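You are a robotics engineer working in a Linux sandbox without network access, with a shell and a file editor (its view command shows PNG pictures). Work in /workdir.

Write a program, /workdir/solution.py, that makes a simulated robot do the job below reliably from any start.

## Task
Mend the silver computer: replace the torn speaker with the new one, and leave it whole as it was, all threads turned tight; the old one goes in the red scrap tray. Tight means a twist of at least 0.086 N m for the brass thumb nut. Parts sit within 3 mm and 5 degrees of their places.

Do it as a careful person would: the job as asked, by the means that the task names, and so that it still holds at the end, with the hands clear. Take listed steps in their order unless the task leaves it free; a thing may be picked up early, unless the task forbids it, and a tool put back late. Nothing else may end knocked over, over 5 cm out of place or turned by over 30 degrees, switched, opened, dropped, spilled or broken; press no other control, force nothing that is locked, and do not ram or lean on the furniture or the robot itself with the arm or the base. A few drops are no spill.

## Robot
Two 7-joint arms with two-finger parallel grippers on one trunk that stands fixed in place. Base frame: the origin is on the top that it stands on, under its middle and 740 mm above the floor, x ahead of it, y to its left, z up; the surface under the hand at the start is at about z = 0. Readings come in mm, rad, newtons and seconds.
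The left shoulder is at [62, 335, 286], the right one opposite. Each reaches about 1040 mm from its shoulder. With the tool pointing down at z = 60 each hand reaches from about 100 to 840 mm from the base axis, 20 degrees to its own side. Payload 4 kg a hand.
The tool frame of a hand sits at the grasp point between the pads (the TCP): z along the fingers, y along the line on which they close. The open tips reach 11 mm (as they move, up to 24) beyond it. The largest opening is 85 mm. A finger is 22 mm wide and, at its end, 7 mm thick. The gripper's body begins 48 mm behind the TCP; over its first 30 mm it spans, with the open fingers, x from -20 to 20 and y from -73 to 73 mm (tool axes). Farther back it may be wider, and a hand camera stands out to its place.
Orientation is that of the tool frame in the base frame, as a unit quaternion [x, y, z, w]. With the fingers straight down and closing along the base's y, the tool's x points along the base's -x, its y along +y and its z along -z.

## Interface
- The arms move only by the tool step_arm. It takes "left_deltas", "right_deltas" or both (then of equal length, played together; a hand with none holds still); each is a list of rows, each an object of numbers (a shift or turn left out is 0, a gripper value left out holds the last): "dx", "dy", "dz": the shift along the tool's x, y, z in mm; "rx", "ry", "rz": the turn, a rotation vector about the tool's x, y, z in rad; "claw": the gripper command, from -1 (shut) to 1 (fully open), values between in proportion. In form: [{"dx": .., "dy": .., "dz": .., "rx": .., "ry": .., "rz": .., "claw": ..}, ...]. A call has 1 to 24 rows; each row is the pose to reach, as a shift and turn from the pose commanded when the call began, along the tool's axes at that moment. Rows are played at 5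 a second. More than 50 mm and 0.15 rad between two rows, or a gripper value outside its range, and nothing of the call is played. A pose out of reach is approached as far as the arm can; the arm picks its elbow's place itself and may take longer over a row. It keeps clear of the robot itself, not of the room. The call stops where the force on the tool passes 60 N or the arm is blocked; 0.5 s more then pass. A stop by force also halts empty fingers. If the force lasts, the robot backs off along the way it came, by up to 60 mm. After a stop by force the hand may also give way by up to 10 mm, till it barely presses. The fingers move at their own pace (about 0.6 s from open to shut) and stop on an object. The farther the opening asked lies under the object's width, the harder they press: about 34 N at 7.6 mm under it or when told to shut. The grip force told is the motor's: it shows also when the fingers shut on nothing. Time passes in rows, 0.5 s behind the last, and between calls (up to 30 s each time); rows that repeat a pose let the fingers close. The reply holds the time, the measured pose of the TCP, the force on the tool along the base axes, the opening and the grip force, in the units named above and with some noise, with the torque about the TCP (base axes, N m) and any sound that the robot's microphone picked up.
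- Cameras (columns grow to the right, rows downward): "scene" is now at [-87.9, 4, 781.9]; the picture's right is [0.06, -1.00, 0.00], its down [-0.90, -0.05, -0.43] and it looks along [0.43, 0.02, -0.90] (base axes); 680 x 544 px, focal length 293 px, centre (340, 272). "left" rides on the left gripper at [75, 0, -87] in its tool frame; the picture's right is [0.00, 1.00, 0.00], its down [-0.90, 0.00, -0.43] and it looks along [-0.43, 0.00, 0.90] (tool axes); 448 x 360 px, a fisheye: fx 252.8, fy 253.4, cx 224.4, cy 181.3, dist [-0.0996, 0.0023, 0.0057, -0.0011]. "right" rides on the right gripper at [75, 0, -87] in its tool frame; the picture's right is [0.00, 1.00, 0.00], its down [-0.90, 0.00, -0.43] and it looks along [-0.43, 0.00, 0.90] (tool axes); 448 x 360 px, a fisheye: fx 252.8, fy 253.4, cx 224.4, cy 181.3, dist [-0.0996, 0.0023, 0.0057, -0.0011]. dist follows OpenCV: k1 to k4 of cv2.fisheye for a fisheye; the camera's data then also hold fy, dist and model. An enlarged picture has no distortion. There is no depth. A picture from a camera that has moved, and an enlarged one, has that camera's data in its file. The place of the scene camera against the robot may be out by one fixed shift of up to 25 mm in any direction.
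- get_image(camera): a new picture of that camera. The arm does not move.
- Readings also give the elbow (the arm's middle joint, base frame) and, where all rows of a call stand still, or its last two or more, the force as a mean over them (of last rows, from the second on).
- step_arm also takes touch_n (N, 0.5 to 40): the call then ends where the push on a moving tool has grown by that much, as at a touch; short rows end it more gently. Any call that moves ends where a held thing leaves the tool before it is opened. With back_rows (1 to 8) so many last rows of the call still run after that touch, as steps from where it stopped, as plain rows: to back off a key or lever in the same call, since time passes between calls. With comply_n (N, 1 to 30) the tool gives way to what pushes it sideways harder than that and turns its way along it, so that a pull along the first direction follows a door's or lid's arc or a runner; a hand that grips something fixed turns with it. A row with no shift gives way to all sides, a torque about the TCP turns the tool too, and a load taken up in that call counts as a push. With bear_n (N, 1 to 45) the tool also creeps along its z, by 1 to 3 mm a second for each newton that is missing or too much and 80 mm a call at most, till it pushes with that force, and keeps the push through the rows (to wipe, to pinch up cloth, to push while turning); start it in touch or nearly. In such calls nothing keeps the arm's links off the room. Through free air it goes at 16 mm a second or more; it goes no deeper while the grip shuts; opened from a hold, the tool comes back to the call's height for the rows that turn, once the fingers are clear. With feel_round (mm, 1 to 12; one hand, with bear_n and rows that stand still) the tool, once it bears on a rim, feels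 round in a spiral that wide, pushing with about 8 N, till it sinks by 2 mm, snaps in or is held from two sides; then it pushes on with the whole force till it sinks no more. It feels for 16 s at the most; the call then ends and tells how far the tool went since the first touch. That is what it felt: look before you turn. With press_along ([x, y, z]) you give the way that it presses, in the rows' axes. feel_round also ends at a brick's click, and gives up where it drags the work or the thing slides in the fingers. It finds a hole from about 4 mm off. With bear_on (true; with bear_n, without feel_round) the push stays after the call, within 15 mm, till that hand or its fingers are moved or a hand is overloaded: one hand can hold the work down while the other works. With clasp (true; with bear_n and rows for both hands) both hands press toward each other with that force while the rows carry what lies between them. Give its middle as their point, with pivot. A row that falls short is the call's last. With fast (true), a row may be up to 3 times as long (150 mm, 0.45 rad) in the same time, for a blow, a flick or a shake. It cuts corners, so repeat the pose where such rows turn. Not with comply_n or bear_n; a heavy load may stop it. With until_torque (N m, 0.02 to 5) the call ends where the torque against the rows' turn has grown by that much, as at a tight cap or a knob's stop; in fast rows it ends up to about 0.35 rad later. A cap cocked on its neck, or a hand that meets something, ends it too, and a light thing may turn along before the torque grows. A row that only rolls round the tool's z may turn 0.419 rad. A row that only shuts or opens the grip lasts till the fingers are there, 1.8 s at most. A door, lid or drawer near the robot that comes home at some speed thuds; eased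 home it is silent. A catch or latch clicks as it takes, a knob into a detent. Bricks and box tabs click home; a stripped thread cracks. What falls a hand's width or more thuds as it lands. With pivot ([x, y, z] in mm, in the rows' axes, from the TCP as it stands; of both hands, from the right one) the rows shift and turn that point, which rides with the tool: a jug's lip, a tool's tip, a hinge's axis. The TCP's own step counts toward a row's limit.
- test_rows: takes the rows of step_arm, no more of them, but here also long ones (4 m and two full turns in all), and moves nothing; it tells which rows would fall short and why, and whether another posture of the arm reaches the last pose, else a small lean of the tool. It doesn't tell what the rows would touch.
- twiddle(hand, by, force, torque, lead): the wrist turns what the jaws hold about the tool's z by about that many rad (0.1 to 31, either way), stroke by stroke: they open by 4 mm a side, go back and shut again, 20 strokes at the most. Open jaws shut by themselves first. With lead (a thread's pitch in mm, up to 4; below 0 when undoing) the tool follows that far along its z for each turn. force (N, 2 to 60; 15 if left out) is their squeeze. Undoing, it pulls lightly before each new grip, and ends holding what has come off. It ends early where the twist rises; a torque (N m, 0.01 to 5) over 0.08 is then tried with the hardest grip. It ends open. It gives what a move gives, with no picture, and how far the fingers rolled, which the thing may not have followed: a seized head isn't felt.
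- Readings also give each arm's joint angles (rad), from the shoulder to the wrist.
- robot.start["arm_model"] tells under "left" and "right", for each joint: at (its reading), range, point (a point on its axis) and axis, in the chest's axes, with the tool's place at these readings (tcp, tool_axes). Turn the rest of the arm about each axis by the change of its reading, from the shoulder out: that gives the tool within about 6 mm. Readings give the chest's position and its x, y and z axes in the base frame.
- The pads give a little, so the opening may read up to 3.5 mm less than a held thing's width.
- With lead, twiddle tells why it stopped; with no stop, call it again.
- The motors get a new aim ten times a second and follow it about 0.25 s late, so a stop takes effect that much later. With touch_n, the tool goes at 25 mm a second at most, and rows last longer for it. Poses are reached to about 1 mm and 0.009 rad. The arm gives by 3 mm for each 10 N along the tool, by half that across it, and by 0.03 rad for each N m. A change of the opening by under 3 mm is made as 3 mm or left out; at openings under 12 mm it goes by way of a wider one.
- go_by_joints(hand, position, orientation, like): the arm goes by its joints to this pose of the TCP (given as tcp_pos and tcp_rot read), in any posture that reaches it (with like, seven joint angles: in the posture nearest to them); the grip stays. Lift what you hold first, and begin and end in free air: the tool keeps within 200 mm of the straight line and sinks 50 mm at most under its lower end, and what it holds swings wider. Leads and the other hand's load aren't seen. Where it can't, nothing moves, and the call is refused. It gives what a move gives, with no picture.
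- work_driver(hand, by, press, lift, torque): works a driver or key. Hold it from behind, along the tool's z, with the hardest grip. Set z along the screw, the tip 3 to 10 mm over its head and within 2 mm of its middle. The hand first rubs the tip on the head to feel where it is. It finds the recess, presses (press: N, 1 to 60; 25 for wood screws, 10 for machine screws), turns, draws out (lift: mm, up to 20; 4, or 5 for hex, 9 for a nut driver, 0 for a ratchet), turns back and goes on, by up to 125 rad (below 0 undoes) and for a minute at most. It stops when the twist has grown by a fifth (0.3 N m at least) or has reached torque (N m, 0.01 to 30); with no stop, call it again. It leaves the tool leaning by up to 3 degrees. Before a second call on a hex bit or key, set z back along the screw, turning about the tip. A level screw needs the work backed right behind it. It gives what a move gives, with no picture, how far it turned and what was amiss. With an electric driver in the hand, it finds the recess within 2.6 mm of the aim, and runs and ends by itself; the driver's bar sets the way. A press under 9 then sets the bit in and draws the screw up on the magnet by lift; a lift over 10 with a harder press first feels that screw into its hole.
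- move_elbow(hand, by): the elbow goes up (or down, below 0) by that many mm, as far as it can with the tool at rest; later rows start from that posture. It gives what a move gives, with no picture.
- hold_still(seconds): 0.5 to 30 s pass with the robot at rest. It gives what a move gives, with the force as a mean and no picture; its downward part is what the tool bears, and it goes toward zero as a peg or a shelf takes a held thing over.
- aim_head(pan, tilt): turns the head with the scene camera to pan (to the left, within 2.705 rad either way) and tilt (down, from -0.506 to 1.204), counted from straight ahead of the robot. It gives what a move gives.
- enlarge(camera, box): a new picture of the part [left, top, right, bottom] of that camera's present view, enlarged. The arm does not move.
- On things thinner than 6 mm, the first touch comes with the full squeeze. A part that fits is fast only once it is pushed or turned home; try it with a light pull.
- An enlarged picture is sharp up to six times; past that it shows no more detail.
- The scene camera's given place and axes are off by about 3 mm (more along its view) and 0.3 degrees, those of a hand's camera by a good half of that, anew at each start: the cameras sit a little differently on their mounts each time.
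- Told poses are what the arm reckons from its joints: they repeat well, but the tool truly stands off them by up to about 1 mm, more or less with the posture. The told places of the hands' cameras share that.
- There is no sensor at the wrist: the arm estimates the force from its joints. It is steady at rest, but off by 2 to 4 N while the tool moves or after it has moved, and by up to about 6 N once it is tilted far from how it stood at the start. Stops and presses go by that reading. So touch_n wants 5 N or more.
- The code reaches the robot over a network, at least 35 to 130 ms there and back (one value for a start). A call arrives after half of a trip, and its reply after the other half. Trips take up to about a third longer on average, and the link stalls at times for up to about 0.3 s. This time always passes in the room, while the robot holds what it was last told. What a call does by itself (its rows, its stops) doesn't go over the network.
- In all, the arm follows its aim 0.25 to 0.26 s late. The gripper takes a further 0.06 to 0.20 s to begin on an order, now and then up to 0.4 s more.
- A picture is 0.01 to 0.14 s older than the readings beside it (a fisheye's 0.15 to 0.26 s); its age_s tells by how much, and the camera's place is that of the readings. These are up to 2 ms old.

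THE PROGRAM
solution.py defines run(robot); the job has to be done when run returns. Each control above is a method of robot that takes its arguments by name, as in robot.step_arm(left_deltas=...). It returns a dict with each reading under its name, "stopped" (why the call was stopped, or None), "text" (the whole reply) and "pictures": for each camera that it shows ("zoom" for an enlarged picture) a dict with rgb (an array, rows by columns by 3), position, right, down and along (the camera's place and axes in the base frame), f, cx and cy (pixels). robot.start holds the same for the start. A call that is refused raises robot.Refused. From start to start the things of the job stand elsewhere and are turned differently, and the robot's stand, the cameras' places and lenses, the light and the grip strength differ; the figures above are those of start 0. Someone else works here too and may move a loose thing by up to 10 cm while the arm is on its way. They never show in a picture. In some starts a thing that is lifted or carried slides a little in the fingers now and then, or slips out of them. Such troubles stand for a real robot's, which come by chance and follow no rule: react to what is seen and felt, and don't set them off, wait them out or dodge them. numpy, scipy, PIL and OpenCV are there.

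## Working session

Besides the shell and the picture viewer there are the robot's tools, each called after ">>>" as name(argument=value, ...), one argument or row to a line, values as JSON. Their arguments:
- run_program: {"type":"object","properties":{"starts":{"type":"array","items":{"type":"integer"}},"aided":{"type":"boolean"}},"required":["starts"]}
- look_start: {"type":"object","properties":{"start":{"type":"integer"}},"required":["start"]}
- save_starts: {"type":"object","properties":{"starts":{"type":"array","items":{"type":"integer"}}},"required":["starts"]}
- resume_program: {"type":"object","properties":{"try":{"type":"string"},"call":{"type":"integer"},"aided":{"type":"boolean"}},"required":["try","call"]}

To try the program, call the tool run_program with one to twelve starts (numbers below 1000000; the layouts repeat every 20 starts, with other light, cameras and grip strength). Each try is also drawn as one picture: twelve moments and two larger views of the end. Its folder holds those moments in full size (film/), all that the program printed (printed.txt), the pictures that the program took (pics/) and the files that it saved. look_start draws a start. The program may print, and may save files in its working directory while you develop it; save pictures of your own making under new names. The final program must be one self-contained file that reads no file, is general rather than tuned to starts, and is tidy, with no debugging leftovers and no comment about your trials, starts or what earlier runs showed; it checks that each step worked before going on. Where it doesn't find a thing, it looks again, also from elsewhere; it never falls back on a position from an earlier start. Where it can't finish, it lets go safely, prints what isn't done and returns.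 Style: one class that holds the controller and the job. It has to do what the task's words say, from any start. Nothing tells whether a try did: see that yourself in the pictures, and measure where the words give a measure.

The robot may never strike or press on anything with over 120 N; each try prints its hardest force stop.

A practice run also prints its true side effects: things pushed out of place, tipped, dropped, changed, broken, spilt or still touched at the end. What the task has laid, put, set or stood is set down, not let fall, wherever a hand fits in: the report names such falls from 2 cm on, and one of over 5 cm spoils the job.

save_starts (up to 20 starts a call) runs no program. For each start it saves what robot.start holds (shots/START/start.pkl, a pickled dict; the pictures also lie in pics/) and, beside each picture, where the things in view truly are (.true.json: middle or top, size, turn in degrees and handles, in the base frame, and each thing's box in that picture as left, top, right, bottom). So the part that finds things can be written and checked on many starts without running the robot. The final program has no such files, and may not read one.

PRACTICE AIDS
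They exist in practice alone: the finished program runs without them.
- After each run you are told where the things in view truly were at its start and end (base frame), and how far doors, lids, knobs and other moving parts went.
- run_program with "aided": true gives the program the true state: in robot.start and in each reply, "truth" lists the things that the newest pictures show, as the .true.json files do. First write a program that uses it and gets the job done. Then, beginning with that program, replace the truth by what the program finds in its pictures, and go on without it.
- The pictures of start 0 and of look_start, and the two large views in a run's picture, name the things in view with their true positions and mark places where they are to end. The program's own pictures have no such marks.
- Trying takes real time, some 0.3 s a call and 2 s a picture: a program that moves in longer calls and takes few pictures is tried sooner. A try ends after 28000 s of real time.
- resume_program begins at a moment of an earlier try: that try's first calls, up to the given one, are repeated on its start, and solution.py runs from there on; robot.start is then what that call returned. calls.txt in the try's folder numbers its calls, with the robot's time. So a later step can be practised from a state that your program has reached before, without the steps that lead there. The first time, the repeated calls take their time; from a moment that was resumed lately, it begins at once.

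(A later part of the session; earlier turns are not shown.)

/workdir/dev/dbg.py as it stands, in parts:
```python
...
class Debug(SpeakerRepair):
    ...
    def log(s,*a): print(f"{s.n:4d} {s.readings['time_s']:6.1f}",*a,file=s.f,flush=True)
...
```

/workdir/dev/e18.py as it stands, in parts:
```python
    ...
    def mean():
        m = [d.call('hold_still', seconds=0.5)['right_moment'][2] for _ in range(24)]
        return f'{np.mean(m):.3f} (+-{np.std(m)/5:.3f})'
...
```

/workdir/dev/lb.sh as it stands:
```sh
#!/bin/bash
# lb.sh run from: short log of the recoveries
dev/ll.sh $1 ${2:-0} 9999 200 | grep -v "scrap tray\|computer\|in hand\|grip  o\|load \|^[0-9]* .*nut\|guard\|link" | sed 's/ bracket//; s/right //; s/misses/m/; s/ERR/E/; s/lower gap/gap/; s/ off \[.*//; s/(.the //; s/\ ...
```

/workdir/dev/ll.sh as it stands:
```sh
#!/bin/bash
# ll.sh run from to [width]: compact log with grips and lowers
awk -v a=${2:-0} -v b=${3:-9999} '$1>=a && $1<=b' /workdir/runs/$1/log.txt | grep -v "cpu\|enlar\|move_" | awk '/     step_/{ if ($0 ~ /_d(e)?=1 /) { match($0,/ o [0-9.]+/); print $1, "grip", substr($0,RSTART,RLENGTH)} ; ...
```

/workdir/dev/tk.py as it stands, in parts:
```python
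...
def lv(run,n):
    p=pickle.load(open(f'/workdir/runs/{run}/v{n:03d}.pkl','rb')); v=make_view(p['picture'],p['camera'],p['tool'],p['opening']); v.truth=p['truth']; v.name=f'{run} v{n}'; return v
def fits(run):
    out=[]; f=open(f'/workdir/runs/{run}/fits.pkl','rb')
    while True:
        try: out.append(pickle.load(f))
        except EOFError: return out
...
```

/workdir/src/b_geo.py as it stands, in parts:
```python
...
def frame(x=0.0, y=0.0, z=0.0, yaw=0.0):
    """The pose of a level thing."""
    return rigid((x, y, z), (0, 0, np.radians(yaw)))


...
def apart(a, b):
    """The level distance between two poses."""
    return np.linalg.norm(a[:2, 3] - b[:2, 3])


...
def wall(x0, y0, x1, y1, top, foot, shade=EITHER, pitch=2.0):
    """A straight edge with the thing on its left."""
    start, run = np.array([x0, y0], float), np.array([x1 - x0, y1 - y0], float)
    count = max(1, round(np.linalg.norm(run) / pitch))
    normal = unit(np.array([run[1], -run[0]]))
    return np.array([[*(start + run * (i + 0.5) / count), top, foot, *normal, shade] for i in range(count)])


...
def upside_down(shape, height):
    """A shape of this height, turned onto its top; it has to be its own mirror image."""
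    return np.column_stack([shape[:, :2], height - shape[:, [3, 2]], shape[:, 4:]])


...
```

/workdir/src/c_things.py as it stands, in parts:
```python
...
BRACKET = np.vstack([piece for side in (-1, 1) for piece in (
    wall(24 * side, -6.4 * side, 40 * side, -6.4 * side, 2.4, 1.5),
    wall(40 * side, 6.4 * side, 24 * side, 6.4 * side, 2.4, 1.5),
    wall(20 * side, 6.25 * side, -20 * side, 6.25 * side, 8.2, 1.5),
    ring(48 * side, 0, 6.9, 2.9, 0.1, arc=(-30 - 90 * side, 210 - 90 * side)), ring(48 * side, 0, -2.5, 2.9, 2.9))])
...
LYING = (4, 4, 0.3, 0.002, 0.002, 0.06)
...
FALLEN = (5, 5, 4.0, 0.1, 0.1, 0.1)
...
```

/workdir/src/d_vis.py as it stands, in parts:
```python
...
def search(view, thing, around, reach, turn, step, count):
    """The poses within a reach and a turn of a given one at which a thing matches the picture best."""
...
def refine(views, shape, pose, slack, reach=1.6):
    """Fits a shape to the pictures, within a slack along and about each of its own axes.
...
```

```bash
cd /workdir; cat > /tmp/dr.py <<'E'
import re,glob
for f in sorted(glob.glob('runs/0[234][0-9]_*/log.txt')):
    L=open(f).read().split('\n')
    for i,l in enumerate(L):
        if 'DRAG' in l:
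            b=[x for x in L[:i] if re.search(r' (spot|sight) ',x) and 'tray' not in x][-1]
            name=re.search(r' (?:spot|sight) ([a-z ]+?)(?: [A-Z(])',b).group(1)
            a=[x for x in L[i:] if 'sight '+name in x and 'TRUE' in x]
            T=lambda x:(re.search(r'TRUE \(([^,]*,[^,]*,[^ ]*).*?tilt (\d+)',x) or [0,'?','?'])
            gap=re.search(r'gap (\S+)',[x for x in L[i:] if 'lower gap' in x][0]).group(1) if any('lower gap' in x for x in L[i:]) else '?'
            print(f[5:17],l.split()[0],name,l.split('DRAG')[1],'gap',gap,T(b)[1],T(b)[2],'->',*((T(a[0])[1],T(a[0])[2]) if a else ''))
E
python3 /tmp/dr.py; for s in 160 163 169; do echo "## $s"; n=$(grep -m1 DROP runs/040_start$s/log.txt | awk '{print $1}'); dev/lb.sh 040_start$s $n | grep -v "hold\|=====\|spot (" ; done
```

```text
028_start83/ 91 guard  [21.  0.] gap 0.1 414.0,-51.0,12.0 0 -> 430.0,-51.0,12.0 0
028_start83/ 237 link  [ -0. -21.] gap -0.4 402.0,10.0,12.0 0 -> 402.0,-5.0,12.0 0
028_start86/ 45 link  [57.  0.] gap -0.6 410.0,-10.0,8.0 0 -> 432.0,-14.0,8.0 90
028_start92/ 45 link  [6. 6.] gap -0.4 365.0,-9.0,8.0 0 -> 365.0,-9.0,8.0 0
028_start92/ 88 guard  [18.  0.] gap 0.3 365.0,-97.0,12.0 0 -> 380.0,-97.0,12.0 0
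028_start92/ 194 far thumb nut  [-19.  -8.] gap 0.6 429.0,-39.0,12.0 0 -> 420.0,-44.0,12.0 0
028_start92/ 217 far thumb nut  [-11.   5.] gap -0.2 421.0,-44.0,12.0 0 -> 413.0,-40.0,12.0 0
028_start92/ 288 link  [ -0. -21.] gap 1.4 353.0,-39.0,12.0 0 -> 354.0,-43.0,12.0 0
028_start92/ 321 link  [ -6. -14.] gap -0.5 354.0,-43.0,12.0 0 -> 351.0,-53.0,12.0 0
028_start98/ 80 guard  [15.  0.] gap 0.4 367.0,-148.0,12.0 0 -> 380.0,-149.0,12.0 0
028_start98/ 156 far thumb nut  [-8.  8.] gap 5.1 323.0,-121.0,8.0 0 -> 323.0,-121.0,8.0 0
028_start98/ 196 far thumb nut  [-17.  -7.] gap 0.7 428.0,-89.0,12.0 0 -> 420.0,-92.0,12.0 0
028_start98/ 219 far thumb nut  [-9.  0.] gap 0.0 420.0,-92.0,12.0 0 -> 415.0,-92.0,12.0 0
028_start98/ 266 link  [ -0. -18.] gap -0.1 353.0,-92.0,12.0 0 -> 352.0,-107.0,12.0 0
035_start123 186 bracket  [8. 3.] gap 3.9 450.0,-181.0,12.0 10 -> 449.0,-180.0,12.0 10
037_start145 26 bracket  [14.  1.] gap -0.0 330.0,-177.0,8.0 95 -> 330.0,-177.0,8.0 95
040_start160 182 bracket  [-8. -8.] gap 1.9 375.0,-11.0,8.0 180 -> 374.0,-11.0,8.0 180
040_start160 207 bracket  [ -5. -11.] gap 2.0 374.0,-11.0,8.0 180 -> 374.0,-12.0,8.0 180
040_start163 174 bracket  [ -5. -11.] gap 5.0 419.0,7.0,12.0 10 -> 421.0,7.0,12.0 10
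040_start163 197 bracket  [9. 0.] gap 2.8 424.0,0.0,12.0 10 -> 433.0,0.0,12.0 9
040_start169 229 bracket  [-25.  10.] gap 10.5 312.0,19.0,25.0 7 -> 312.0,19.0,25.0 7
040_start169 251 bracket  [9. 0.] gap 3.2 312.0,19.0,25.0 7 -> 318.0,17.0,25.0 0
040_start171 170 bracket  [ -0. -18.] gap 1.7 328.0,46.0,8.0 180 -> 328.0,45.0,8.0 180
040_start171 192 bracket  [ -0. -18.] gap 1.5 328.0,45.0,8.0 180 -> 328.0,45.0,8.0 180
040_start171 203 bracket  [ -7. -17.] gap 0.1 328.0,45.0,8.0 180 -> 328.0,45.0,8.0 180
040_start171 224 bracket  [ -0. -18.] gap 1.7 328.0,45.0,8.0 180 -> 328.0,45.0,8.0 180
040_start174 200 bracket  [ -8. -19.] gap 1.4 356.0,-3.0,8.0 180 -> 356.0,-3.0,8.0 180
040_start174 222 bracket  [ -0. -18.] gap -4.1 356.0,-3.0,8.0 180 -> 356.0,-3.0,8.0 180
040_start174 233 bracket  [ -8. -19.] gap 1.3 356.0,-3.0,8.0 180 -> 356.0,-3.0,8.0 180
## 160
174 DROP (363,-4,73 y-179 t0)
180 v25 sight UPTURNED (375,-11,8 y8 t0) 1.00 0.79 T(375,-11) tilt 180 E -0 -0 -0 -0.3
182 v26 spot UPTURNED (374,-11,8 y8 t0) 1.00 0.82 T(375,-11) tilt 180 E -0 0 -0 -0.2
182   DRAG [-8. -8.]
185   gap 1.9
187 !!!!! had to be dragged first')
191 v28 sight UPTURNED (374,-11,8 y8 t0) 1.00 0.78 T(374,-11) tilt 180 E 0 -0 -0 -0.4
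193 v29 spot UPTURNED (374,-11,8 y8 t0) 1.00 0.85 T(374,-11) tilt 180 E 0 0 -0 -0.2
195   gap 8.3
198 !!!!! fingers did not close on the')
203 v31 sight UPTURNED (374,-11,8 y8 t0) 1.00 0.80 T(374,-11) tilt 180 E 0 -0 -0 -0.4
207 v32 spot UPTURNED (374,-10,8 y8 t0) 1.00 0.78 T(374,-11) tilt 180 E 0 0 -0 -0.2
207   DRAG [ -5. -11.]
210   gap 2.0
212 !!!!! had to be dragged first')
216 v34 sight (374,-11,13 y9 t5) 1.00 0.85 T(374,-12) tilt 180 E -0 0 4 -0.0
220   gap 0.3
226 !!!!! fingers did not close on the')
231 v37 sight UPTURNED (376,-14,8 y20 t0) 1.00 0.70 T(376,-15) tilt 180 E 0 0 -0 0.5
233 v38 spot UPTURNED (375,-14,8 y20 t0) 1.00 0.91 T(376,-15) tilt 180 E -0 0 -0 0.5
235   gap -2.8
238 DROP (397,-66,73 y-163 t0)
244 v40 sight (414,-60,20 y20 t10) 1.00 0.87 T(414,-61) tilt 169 E 1 0 4 -0.1
250   gap 0.1
252 !!!!! fingers did not close on the')
259 v43 sight UPTURNED (423,-82,12 y50 t0) 1.00 0.86 T(423,-83) tilt 180 E 0 0 -0 -0.2
260 !!!!! SystemError('budget used up')
## 163
163 DROP (400,1,73 y-179 t0)
169 v22 sight (411,10,19 y-8 t14) 1.00 0.85 T(414,10) tilt 11 E -0 0 -3 0.7
174   DRAG [ -5. -11.]
177   gap 5.0
178 !!!!! had to be dragged first')
182 v25 sight (419,6,19 y-11 t9) 1.00 0.95 T(421,7) tilt 10 E -1 0 -1 0.9
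186   gap -0.1
189 DROP (396,-6,73 y169 t8)
195 v28 sight (421,-0,19 y-0 t9) 1.00 0.84 T(424,0) tilt 10 E -1 -0 -1 -0.4
197   DRAG [9. 0.]
200   gap 2.8
202 !!!!! had to be dragged first')
206 v31 sight (431,0,18 y-0 t8) 1.00 0.91 T(433,0) tilt 9 E -1 0 -1 -0.3
210   gap 0.5
213 DROP (478,-133,73 y-179 t3)
219 v34 sight (520,-110,14 y-32 t21) 1.00 0.90 T(523,-111) tilt 21 E -0 0 -2 0.7
225   gap 0.4
234   gap -1.8
241   gap 0.3
244 DROP (268,158,73 y-179 t0)
250 v40 sight (273,156,25 y-2 t0) 1.00 0.82 T(274,156) tilt 0 E -0 0 -0 -0.1
251 !!!!! SystemError('budget used up')
## 169
159 DROP (306,63,73 y179 t0)
165 v22 sight (292,80,25 y0 t2) 1.00 0.85 T(292,80) tilt 1 E 0 0 -0 -0.2
169   gap 0.5
172 DROP (566,-253,73 y179 t0)
178 v25 sight UPTURNED (560,-249,-0 y-1 t0) 1.00 0.71 T(561,-248) tilt 5 E -0 -1 -4 -0.3
182 v26 spot UPTURNED (561,-248,-0 y-1 t0) 1.00 0.73 T(561,-248) tilt 5 E 0 -0 -4 -0.4
184   gap 0.2
192   gap -6.1
195 v28 spot UPTURNED (583,-276,-0 y-0 t0) 1.00 0.66 T(587,-276) tilt 0 E -3 -0 -0 -0.2
197 v29 spot UPTURNED (587,-276,-0 y-0 t0) 1.00 0.72 T(587,-276) tilt 0 E 0 -0 -0 -0.2
200   gap 0.2
204 DROP (416,-191,117 y130 t0)
210 v31 sight (427,-189,11 y-62 t0) 1.00 0.92 T(426,-189) tilt 0 E 1 -0 -0 0.1
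215   gap 0.2
218 DROP (305,33,73 y160 t0)
224 v34 sight (191,154,6 y-90 t19) 1.00 0.73 T(312,19) tilt 7 E -122 135 -19 -67.1
229   DRAG [-25.  10.]
234   gap 10.5
235 !!!!! had to be dragged first')
239 v37 sight (311,19,25 y-22 t21) 1.00 0.59 T(312,19) tilt 7 E -0 -1 -0 0.3
251   DRAG [9. 0.]
256   gap 3.2
258 !!!!! had to be dragged first')
262 v42 sight (318,17,26 y-27 t2) 1.00 0.66 T(318,17) tilt 0 E 0 0 1 -0.1
270   gap -0.6
273 DROP (533,-233,73 y176 t0)
279 v47 sight (533,-216,15 y-6 t17) 1.00 0.89 T(533,-216) tilt 17 E 1 -0 -0 0.7
280 !!!!! SystemError('budget used up')
```

```bash
cd /workdir; cat > dev/t17.py <<'E'
exec(open('/workdir/dev/tk.py').read())
import os
from multiprocessing import Pool
cv2.setNumThreads(1)
D=[]
for run in sorted(os.listdir('runs')):
    if run[:3] not in('036','040') or not os.path.exists(f'runs/{run}/fits.pkl'): continue
    for f in fits(run):
        if f['name']=='bracket' and f['kind'] in('sight','spot') and f['fit']:
            v=lv(run,f['n'])
            t=[t for t in v.truth or [] if t['name']=='speaker bracket' and 'centre' in t]
            if t and t[0]['tilt'] in(0,180) and apart(frame(*t[0]['centre']),f['fit']['pose'])<10: D.append((run,f['kind'],f['n'],t[0]))
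def ends(x,top,foot,p): return np.vstack([wall(x*s,-5.5*s,x*s,5.5*s,top,foot,pitch=p) for s in(-1,1)])
UP=upside_down(BRACKET,8.2); UP2=UP.copy(); UP2[UP2[:,3]<0.01,3]=5.3
M={'up':BRACKET,'e22':np.vstack([BRACKET,ends(22,8.2,2.4,1)]),'e22t':np.vstack([BRACKET,ends(22,8.2,8.2,1)]),'e21':np.vstack([BRACKET,ends(21.3,8,2.4,1)]),'dn':UP,'dn2':UP2}
def one(d):
    run,kind,n,t=d; z=t['foot_top_z'][0]; vs=[lv(run,n-k) for k in ((1,0) if kind=='sight' else (0,))]; out=[]
    for k,S in M.items():
        rs=[refine(vs,S,frame(*t['centre'][:2],z+dz,t['yaw']+90),sl,2.5) for dz,sl in((0,LYING),(0,FALLEN),(4,FALLEN),(-4,FALLEN))]
        b=max(rs[1:],key=lambda r:r.match); out+=[rs[0].match,rs[0].worst,b.match]
    return (kind,t['tilt'],round(z),out)
with Pool(2) as p: R=p.map(one,D)
print(' '*22,*[f'{k:^17}' for k in M])
for key in sorted({r[:3] for r in R}):
    Q=np.array([r[3] for r in R if r[:3]==key]); m=Q.mean(0)
    print(f'{str(key):20}',len(Q),*[f'{m[i]:.2f}/{m[i+1]:.2f} f{m[i+2]:.2f}  ' for i in range(0,len(m),3)])
E
time python3 dev/t17.py
```

```text
                              up                e22              e22t               e21               dn                dn2       
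('sight', 0, 0)      2 0.84/0.81 f0.88   0.75/0.60 f0.79   0.78/0.68 f0.81   0.80/0.76 f0.84   0.68/0.44 f0.83   0.74/0.45 f0.84  
('sight', 0, 8)      5 0.57/0.52 f0.61   0.52/0.47 f0.59   0.54/0.50 f0.60   0.55/0.51 f0.59   0.52/0.40 f0.69   0.50/0.38 f0.65  
('sight', 0, 12)     1 0.92/0.90 f0.91   0.83/0.63 f0.85   0.88/0.84 f0.88   0.88/0.82 f0.87   0.75/0.52 f0.90   0.77/0.52 f0.91  
('sight', 0, 25)     1 0.66/0.65 f0.65   0.59/0.47 f0.60   0.65/0.62 f0.66   0.63/0.58 f0.63   0.62/0.57 f0.62   0.62/0.56 f0.63  
('sight', 0, 26)     1 0.80/0.78 f0.81   0.75/0.69 f0.77   0.72/0.61 f0.79   0.75/0.69 f0.77   0.38/0.36 f0.66   0.53/0.47 f0.66  
('sight', 180, 8)    21 0.61/0.51 f0.83   0.52/0.29 f0.71   0.52/0.29 f0.71   0.52/0.29 f0.71   0.78/0.72 f0.82   0.82/0.74 f0.84  
('sight', 180, 12)   1 0.49/0.38 f0.93   0.42/0.23 f0.79   0.42/0.20 f0.79   0.42/0.20 f0.79   0.86/0.85 f0.88   0.95/0.87 f0.95  
('spot', 0, 0)       23 0.88/0.73 f0.95   0.85/0.72 f0.92   0.83/0.68 f0.90   0.85/0.73 f0.95   0.73/0.43 f0.92   0.73/0.43 f0.92  
('spot', 0, 8)       5 0.74/0.72 f0.79   0.72/0.64 f0.77   0.75/0.70 f0.79   0.70/0.63 f0.79   0.57/0.44 f0.67   0.57/0.43 f0.67  
('spot', 0, 12)      1 0.90/0.79 f0.87   0.78/0.47 f0.78   0.86/0.68 f0.86   0.79/0.48 f0.77   0.73/0.35 f0.89   0.73/0.35 f0.89  
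('spot', 0, 25)      1 0.79/0.78 f0.82   0.72/0.57 f0.76   0.78/0.74 f0.80   0.70/0.56 f0.76   0.64/0.50 f0.82   0.64/0.50 f0.83  
('spot', 0, 26)      4 0.82/0.69 f0.86   0.78/0.63 f0.80   0.73/0.51 f0.84   0.73/0.50 f0.83   0.75/0.63 f0.90   0.75/0.63 f0.90  
('spot', 180, 8)     19 0.63/0.54 f0.92   0.55/0.33 f0.80   0.55/0.34 f0.80   0.55/0.33 f0.80   0.80/0.69 f0.86   0.80/0.70 f0.86  
real	0m8.136s
user	0m14.793s
sys	0m0.138s
```

```bash
cd /workdir && wc -l src/* && cat dev/build.sh && cat src/a_head* src/c_things*
```

```text
   13 src/a_head.py
  119 src/b_geo.py
  209 src/c_things.py
  228 src/d_vis.py
  829 src/e_job.py
 1398 total
#!/bin/bash
# build.sh [dev [limit [stop]]]
cd /workdir
cat src/a_head.py src/b_geo.py src/c_things.py src/d_vis.py src/e_job.py > solution.py
if [ "$1" = dev ]; then cat dev/dbg.py >> solution.py; echo "LIMIT=${2:-3000}; STOP=${3:-None}" >> solution.py; fi
python3 -m pyflakes solution.py 2>/dev/null; python3 -c "import ast;ast.parse(open('solution.py').read())"; wc -l solution.py
"""Replaces the torn speaker of the silver computer with the new one.

Every thing is known by its edges and is found by fitting them to the pictures of a hand camera.
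Lengths are in mm, poses are 4 x 4 matrices in the base frame, and turns are in degrees unless
they go to the robot.
"""
import re
from types import SimpleNamespace

import cv2
import numpy as np
from scipy.spatial.transform import Rotation

# ---------------------------------------------------------------- the things
# The computer's frame lies on the bench under the middle between its two studs, with x toward its
# main board. A part's frame lies under its middle, with the computer's axes when it is in its seat.


def edges(*walls, shade=EITHER):
    return np.vstack([wall(*row, shade) for row in walls])


CASE = np.vstack([
    edges((62, 94, 62, 14, 14.4, 14.4), (62, 10, 62, -76, 17.5, 14.2), (61.9, -83, 61.9, -109, 14.7, 14.7),
          (-53, 87, 50, 86.9, 24, 14.3), (53.5, 91, 53.5, 130, 23.5, 14.9), shade=DARK),
    edges((-61.7, 130, -61.8, -109, 24.3, 8.5), (-48, -121.5, 55, -121.5, 24.9, 8),
          (-15.1, -36.4, -15.1, -67.4, 18.9, 18.4), (45, -67.4, 45, -36.4, 18.9, 13.6)),
    edges((37, 44.9, 51, 44.9, 25.5, 25.5), (51, 60.9, 37, 60.9, 25.5, 25.5), (52, 46, 52, 60, 25.5, 25.5),
          shade=LIGHT),
    ring(-48, 0, 4, 24.8, 24.8, LIGHT), ring(48, 0, 4, 24.8, 24.8, LIGHT)])
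SPEAKER = shifted(np.vstack([
    edges((28.1, 77.6, 20.7, 74.3, 24.7, 17), (20.5, 70.7, 23, 60.7, 24.7, 18.1), (23.3, 57.6, 25.4, 20.6, 24.8, 18.1),
          (21.7, 16.2, -24.2, 20.1, 24.8, 17.2), (-34.5, 9.6, -34.5, -3.4, 25.2, 16.7),
          (-24.3, -18, -9.2, -20, 23.7, 21.1), (-4.8, -24.4, -5, -87.4, 24, 19.8), (-2.3, -106.7, 17.7, -109.5, 24, 22),
          (21.9, -92.4, 22.8, -76.4, 24.1, 21.3), (24.9, -72.3, 34.8, -73.4, 23.9, 21.3),
          (37.6, -70.4, 37.6, -50.4, 24, 20), (34.4, -7.4, 34.5, 5.6, 25.1, 17.5), (33.9, 14.6, 32.4, 40.6, 25.2, 19.5),
          (32, 43.6, 29.9, 74.6, 25.4, 19.1), shade=DARK),
    ring(14.1, -41.3, 15.2, 24.9, 24.9, LIGHT, 3), ring(14.1, -41.3, 11.6, 24.9, 24.9, DARK, 3),
    block(-30.2, 7.9, -2.2, 17, 25.4, 25.4, LIGHT)]), (-1.7, 16, -15))
SLOTS = 9.3 * np.arange(8) - 32.55
GUARD = np.vstack([block(-28.4, -40.85, 28.4, 40.85, 11.5, 9.3, corner=3)]
                  + [wall(-17 * side, y + 3.45 * side, 17 * side, y + 3.45 * side, 11.5, 9.3, pitch=5)
                     for y in SLOTS for side in (-1, 1)])
SKIRTED = (np.abs(GUARD[:, 0]) > 28) & (np.abs(GUARD[:, 1] - 14) < 17)
UPTURNED_GUARD = np.vstack([upside_down(GUARD[~SKIRTED], 11.5)]
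                           + [wall(x * side, 14 - 17 * side, x * side, 14 + 17 * side, 11.5, foot)
                              for side in (-1, 1) for x, foot in ((28.4, 0), (-25.4, 11.5))])
NUT = np.vstack([ring(0, 0, 7.55, 9, 0), ring(0, 0, 7.5, 9, 9), ring(0, 0, -2.3, 9, 9)])
TOPPLED_NUT = np.vstack(
    [wall(7.4 * side, -3.5 * side, 7.4 * side, 3.5 * side, 9.5, 5.5, pitch=0.8) for side in (-1, 1)]
    + [(7.5 * np.sin(angle), 4.5 * side, 7.5 + 7.5 * np.cos(angle), 7.5 - 7.5 * np.cos(angle), 0, side, EITHER)
       for angle in np.linspace(-0.9, 0.9, 13) for side in (-1, 1)])
BRACKET = np.vstack([piece for side in (-1, 1) for piece in (
    wall(24 * side, -6.4 * side, 40 * side, -6.4 * side, 2.4, 1.5),
    wall(40 * side, 6.4 * side, 24 * side, 6.4 * side, 2.4, 1.5),
    wall(20 * side, 6.25 * side, -20 * side, 6.25 * side, 8.2, 1.5),
    ring(48 * side, 0, 6.9, 2.9, 0.1, arc=(-30 - 90 * side, 210 - 90 * side)), ring(48 * side, 0, -2.5, 2.9, 2.9))])
TOPPLED_BRACKET = np.vstack([
    edges((40, 2.5, -40, 2.5, 13.3, 0.5), (-20, -4.2, 20, -4.2, 13.3, 0.5), (-40, 1.6, -25, 1.6, 13.3, 0.5),
          (25, 1.6, 40, 1.6, 13.3, 0.5)),
    *(wall(x * side, y - half * side, x * side, y + half * side, top, 13.8 - top, pitch=0.8)
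      for side in (-1, 1) for x, y, half, top in ((22, -1.8, 2, 13.3), (54.9, 2.5, 1.2, 6.9)))])
TRAY = block(-55, -115, 55, 115, 19.5, 1.5, LIGHT, corner=10, pitch=4)

# Edges that are not looked for, but stand in the way of the fingers.
TRAY_LINING = block(-52, -112, 52, 112, 19.5, 4)
RIM = block(-62, -122, 178, 240, 25, 8)
BOARD_EDGE = block(-67, -401, 267, 459, 8, 0)

# A tint weighs the logarithms of red, green and blue, taken against the picture's white, and adds a constant.
# A thing shows it at its spots.
RED, GREEN, BRASS, PALE = (1, -0.5, -0.5, 0), (-0.5, 1, -0.5, 0), (0, 1, -1, 0), (0.33, 0.33, 0.33, 0.43)

# A slack tells how far a fit may leave the pose it began at, along and about the thing's own axes.
LYING = (4, 4, 0.3, 0.002, 0.002, 0.06)
SHOWN = (3, 3, 3.0, 0.002, 0.002, 0.03)
LEFT = (2, 2, 1.0, 0.02, 0.02, 0.04)
FALLEN = (5, 5, 4.0, 0.1, 0.1, 0.1)

BOARD = 8.0
TRAY_FLOOR = 12.0
PITCH = 0.7
THREAD = 4.4
TIGHT = 0.14


def grid(xs, ys, z):
    return [(x, y, z) for x in xs for y in ys]


def pitched(angle):
    """A lean of the tool about the line of its grip; above zero, its camera goes up."""
    return rigid((0, 0, 0), (0, np.radians(angle), 0))


def make_hold(x, y, tips, yaw, width, opening=None, pitch=0):
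    """A way to take a part: the fingertips' place and the tool's turn in its frame, and its width there."""
    pose = frame(x, y, tips, yaw) @ DOWN @ pitched(pitch) @ frame(z=-tip(width))
    return SimpleNamespace(pose=pose, width=width, opening=opening or width + 11)


def crowding(hold, tool, obstacles):
    """How many of these points the fingers would meet as they go down to a pose and shut."""
    x, y, z = carry(inv(tool), obstacles).T
    depth = tip(hold.width) - z
    between = (np.abs(y) > hold.width / 2 - 1) & (np.abs(y) < hold.opening / 2 + 8 + 0.3 * depth)
    return np.sum(between & (np.abs(x) < 12) & (depth > 0.5))


def way_out(part, obstacles):
    """The shortest free, straight shift that brings a part to where there is room to take it, if there is one."""
    def overlap(pose):
        points = carry(inv(pose), obstacles)
        inside = np.abs(points[:, :2]) < np.abs(part.shape[:, :2]).max(axis=0) - 1.5
        return np.sum(inside.all(axis=1) & (points[:, 2] > 2))

    ways = [frame(yaw=yaw)[:2, 0] for yaw in np.arange(0, 360, 22.5)]
    for length in range(3, 120, 3):
        ways = [way for way in ways if overlap(frame(*length * way) @ part.pose) <= overlap(part.pose)]
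        for way in ways:
            if not all(crowding(hold, frame(*length * way) @ part.pose @ hold.pose, obstacles) for hold in part.holds):
                return (length + 6) * way


def make_stance(body, spin, tint=None, spots=None, holds=(), face=()):
    """How a thing looks and may be taken when it lies on one of its sides.

    Spin is half the turn after which it looks the same. The first hold is the one for its next step:
    into its seat, or over onto its next side. The edges of its face show only from above.
    """
    return dict(body=body, shape=np.vstack([body, *face]), spin=spin, tint=tint, spots=spots,
                holds=[make_hold(*hold) for hold in holds])


def make_thing(name, least=0.55, two_faced=False, **stances):
    """Least is how well a picture of it must match; one that is two-faced has the same edges upside down.

    Its anchor is where it was last known to be for sure.
    """
    thing = SimpleNamespace(name=name, least=least, two_faced=two_faced, stances=stances, slack=LYING,
                            pose=None, lost=True, anchor=None, missed=[])
    set_stance(thing, 'upright')
    return thing


def misses_at(thing, pose):
    """How often the fingers have reached in vain for a thing that seemed to lie about there."""
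    return sum(stance == thing.stance and apart(pose, place) < 20 for stance, place in thing.missed)


def doubt(thing, pose):
    """What speaks against a lost thing lying at a pose."""
    if not thing.lost or thing.anchor is None:
        return 0
    return 0.001 * apart(pose, thing.anchor) + 0.04 * misses_at(thing, pose)


def set_stance(thing, stance):
    vars(thing).update(thing.stances[stance], stance=stance)


def make_part(name, seat, park, proud, **looks):
    """Seat and park, where it waits, are in the computer's frame.

    Proud is how far above its seat the part may come to rest before it is pushed or turned home.
    """
    part = make_thing(name, **looks)
    vars(part).update(seat=frame(*seat), park=frame(*park), proud=proud, seated=True, hold=None, held=None,
                      fallen=False, tried=False)
    return part


def make_speaker(name, tint, park):
    holds = [(14.1, -43, 6.5, -90.5, 43, 53), (14.1, -43, 4, -90.5, 43), (-1.7, 17, 4, -90, 69),
             (26, 58, 4, -85, 10), (6.5, -78, 6, -90, 27)]
    return make_part(name, (1.7, -16, 15), park, 1.5,
                     upright=make_stance(SPEAKER, 180, tint, grid((-28, -18, -8), (26, 31), 10.4), holds))


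def make_bracket():
    holds = [(x, 0, tips, -180, 12.8, 24) for x, tips in ((0, 2.3), (-14, 2.3), (14, 2.3), (-34, 0.5), (34, 0.5))]
    return make_part(
        'bracket', (0, 0, 25.3), (335, -405), 1.5,
        upright=make_stance(BRACKET, 90, PALE, grid((-16, -8, 0, 8, 16), (-3, 3), 8.2), holds),
        upturned=make_stance(upside_down(BRACKET, 8.2), 90, PALE, grid((-32, -16, 0, 16, 32), (-3, 3), 6.7),
                             [(8, 0, 3.6, -180, 12.8, 24, -17)] + holds[:3]),
        toppled=make_stance(TOPPLED_BRACKET, 180, None, grid((0,), (0,), 13.3), [(0, -0.8, 6, -180, 6.7)] * 2))


def make_nut(name, x, park):
    holds = [(0, 0, 1.7, -90, 14.5, 24)] + [(0, 0, 3, yaw, 14.5, 20) for yaw in (-180, -90, -135, -45)]
    side_holds = [(0, 4, 2, -90, 14.5, 24), (0, 0, 6, -180, 9, 16), (0, 0, 3.5, -90, 14.5, 20)]
    spots = grid((-3.5, 3.5), (-3.5, 3.5), 9)
    return make_part(name, (x, 0, 28), park, 5.9, two_faced=True, upright=make_stance(NUT, 0, BRASS, spots, holds),
                     upturned=make_stance(NUT, 0, BRASS, spots, [(0, -2, 3.9, -90, 14.5, 24, -17)] + holds),
                     toppled=make_stance(TOPPLED_NUT, 90, BRASS, grid((-3, 3), (-2, 2), 14.4), side_holds))


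def make_guard():
    holds = [(0, y, tips, -90, 56.8, opening)
             for y, tips, opening in ((20.2, 6.3, 69), (0, 7, 66), (-25, 7, 66), (28, 8, 64))]
    upturned_holds = [(0, 14, 3.9, -90, 56.8, 69, -17), (0, 14, 2, -90, 56.8, 66)]
    return make_part(
        'guard', (15, -68.7, 17), (325, -480), 2.8,
        upright=make_stance(GUARD, 90, GREEN, grid((-25, 25), (-28, 0, 28), 11.5), holds),
        upturned=make_stance(UPTURNED_GUARD, 180, GREEN, grid((-23, 23), (-28, 0, 28), 2.2), upturned_holds))


def make_link():
    def lying(x, y, top, holds):
        spots = grid(np.linspace(-0.8, 0.8, 5) * x, (-0.63 * y, 0.63 * y), top)
        return make_stance(block(-x, -y, x, y, top, 0, pitch=1.5), 90, PALE, spots, holds,
                           [block(-x, -y, x, y, top, top, LIGHT, pitch=1.5)])

    holds = [(0, 0, 2, -90, 31.6, 42), (0, 0, 2.5, -180, 15.8), (9, 0, 2.5, -180, 15.8, 22),
             (-9, 0, 2.5, -180, 15.8, 22), (0, 0, 3, -90, 31.6, 37)]
    return make_part('link', (36, 52.85, 25.7), (255, -432), 2.6, least=0.62, two_faced=True,
                     upright=lying(15.8, 7.9, 8.2, holds),
                     upturned=lying(15.8, 7.9, 8.2, [(0, 0, 3.9, -90, 31.6, 42, -17)] + holds),
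                     toppled=lying(15.8, 4.1, 15.8, [(0, 4, 7, -90, 31.6, 42), (0, 0, 8, -180, 8.2, 16)]),
                     upended=lying(7.9, 4.1, 31.6, [(0, 4, 7, -90, 15.8), (0, 0, 10, -180, 8.2),
                                                    (0, 0, 18, -90, 15.8)]))
```

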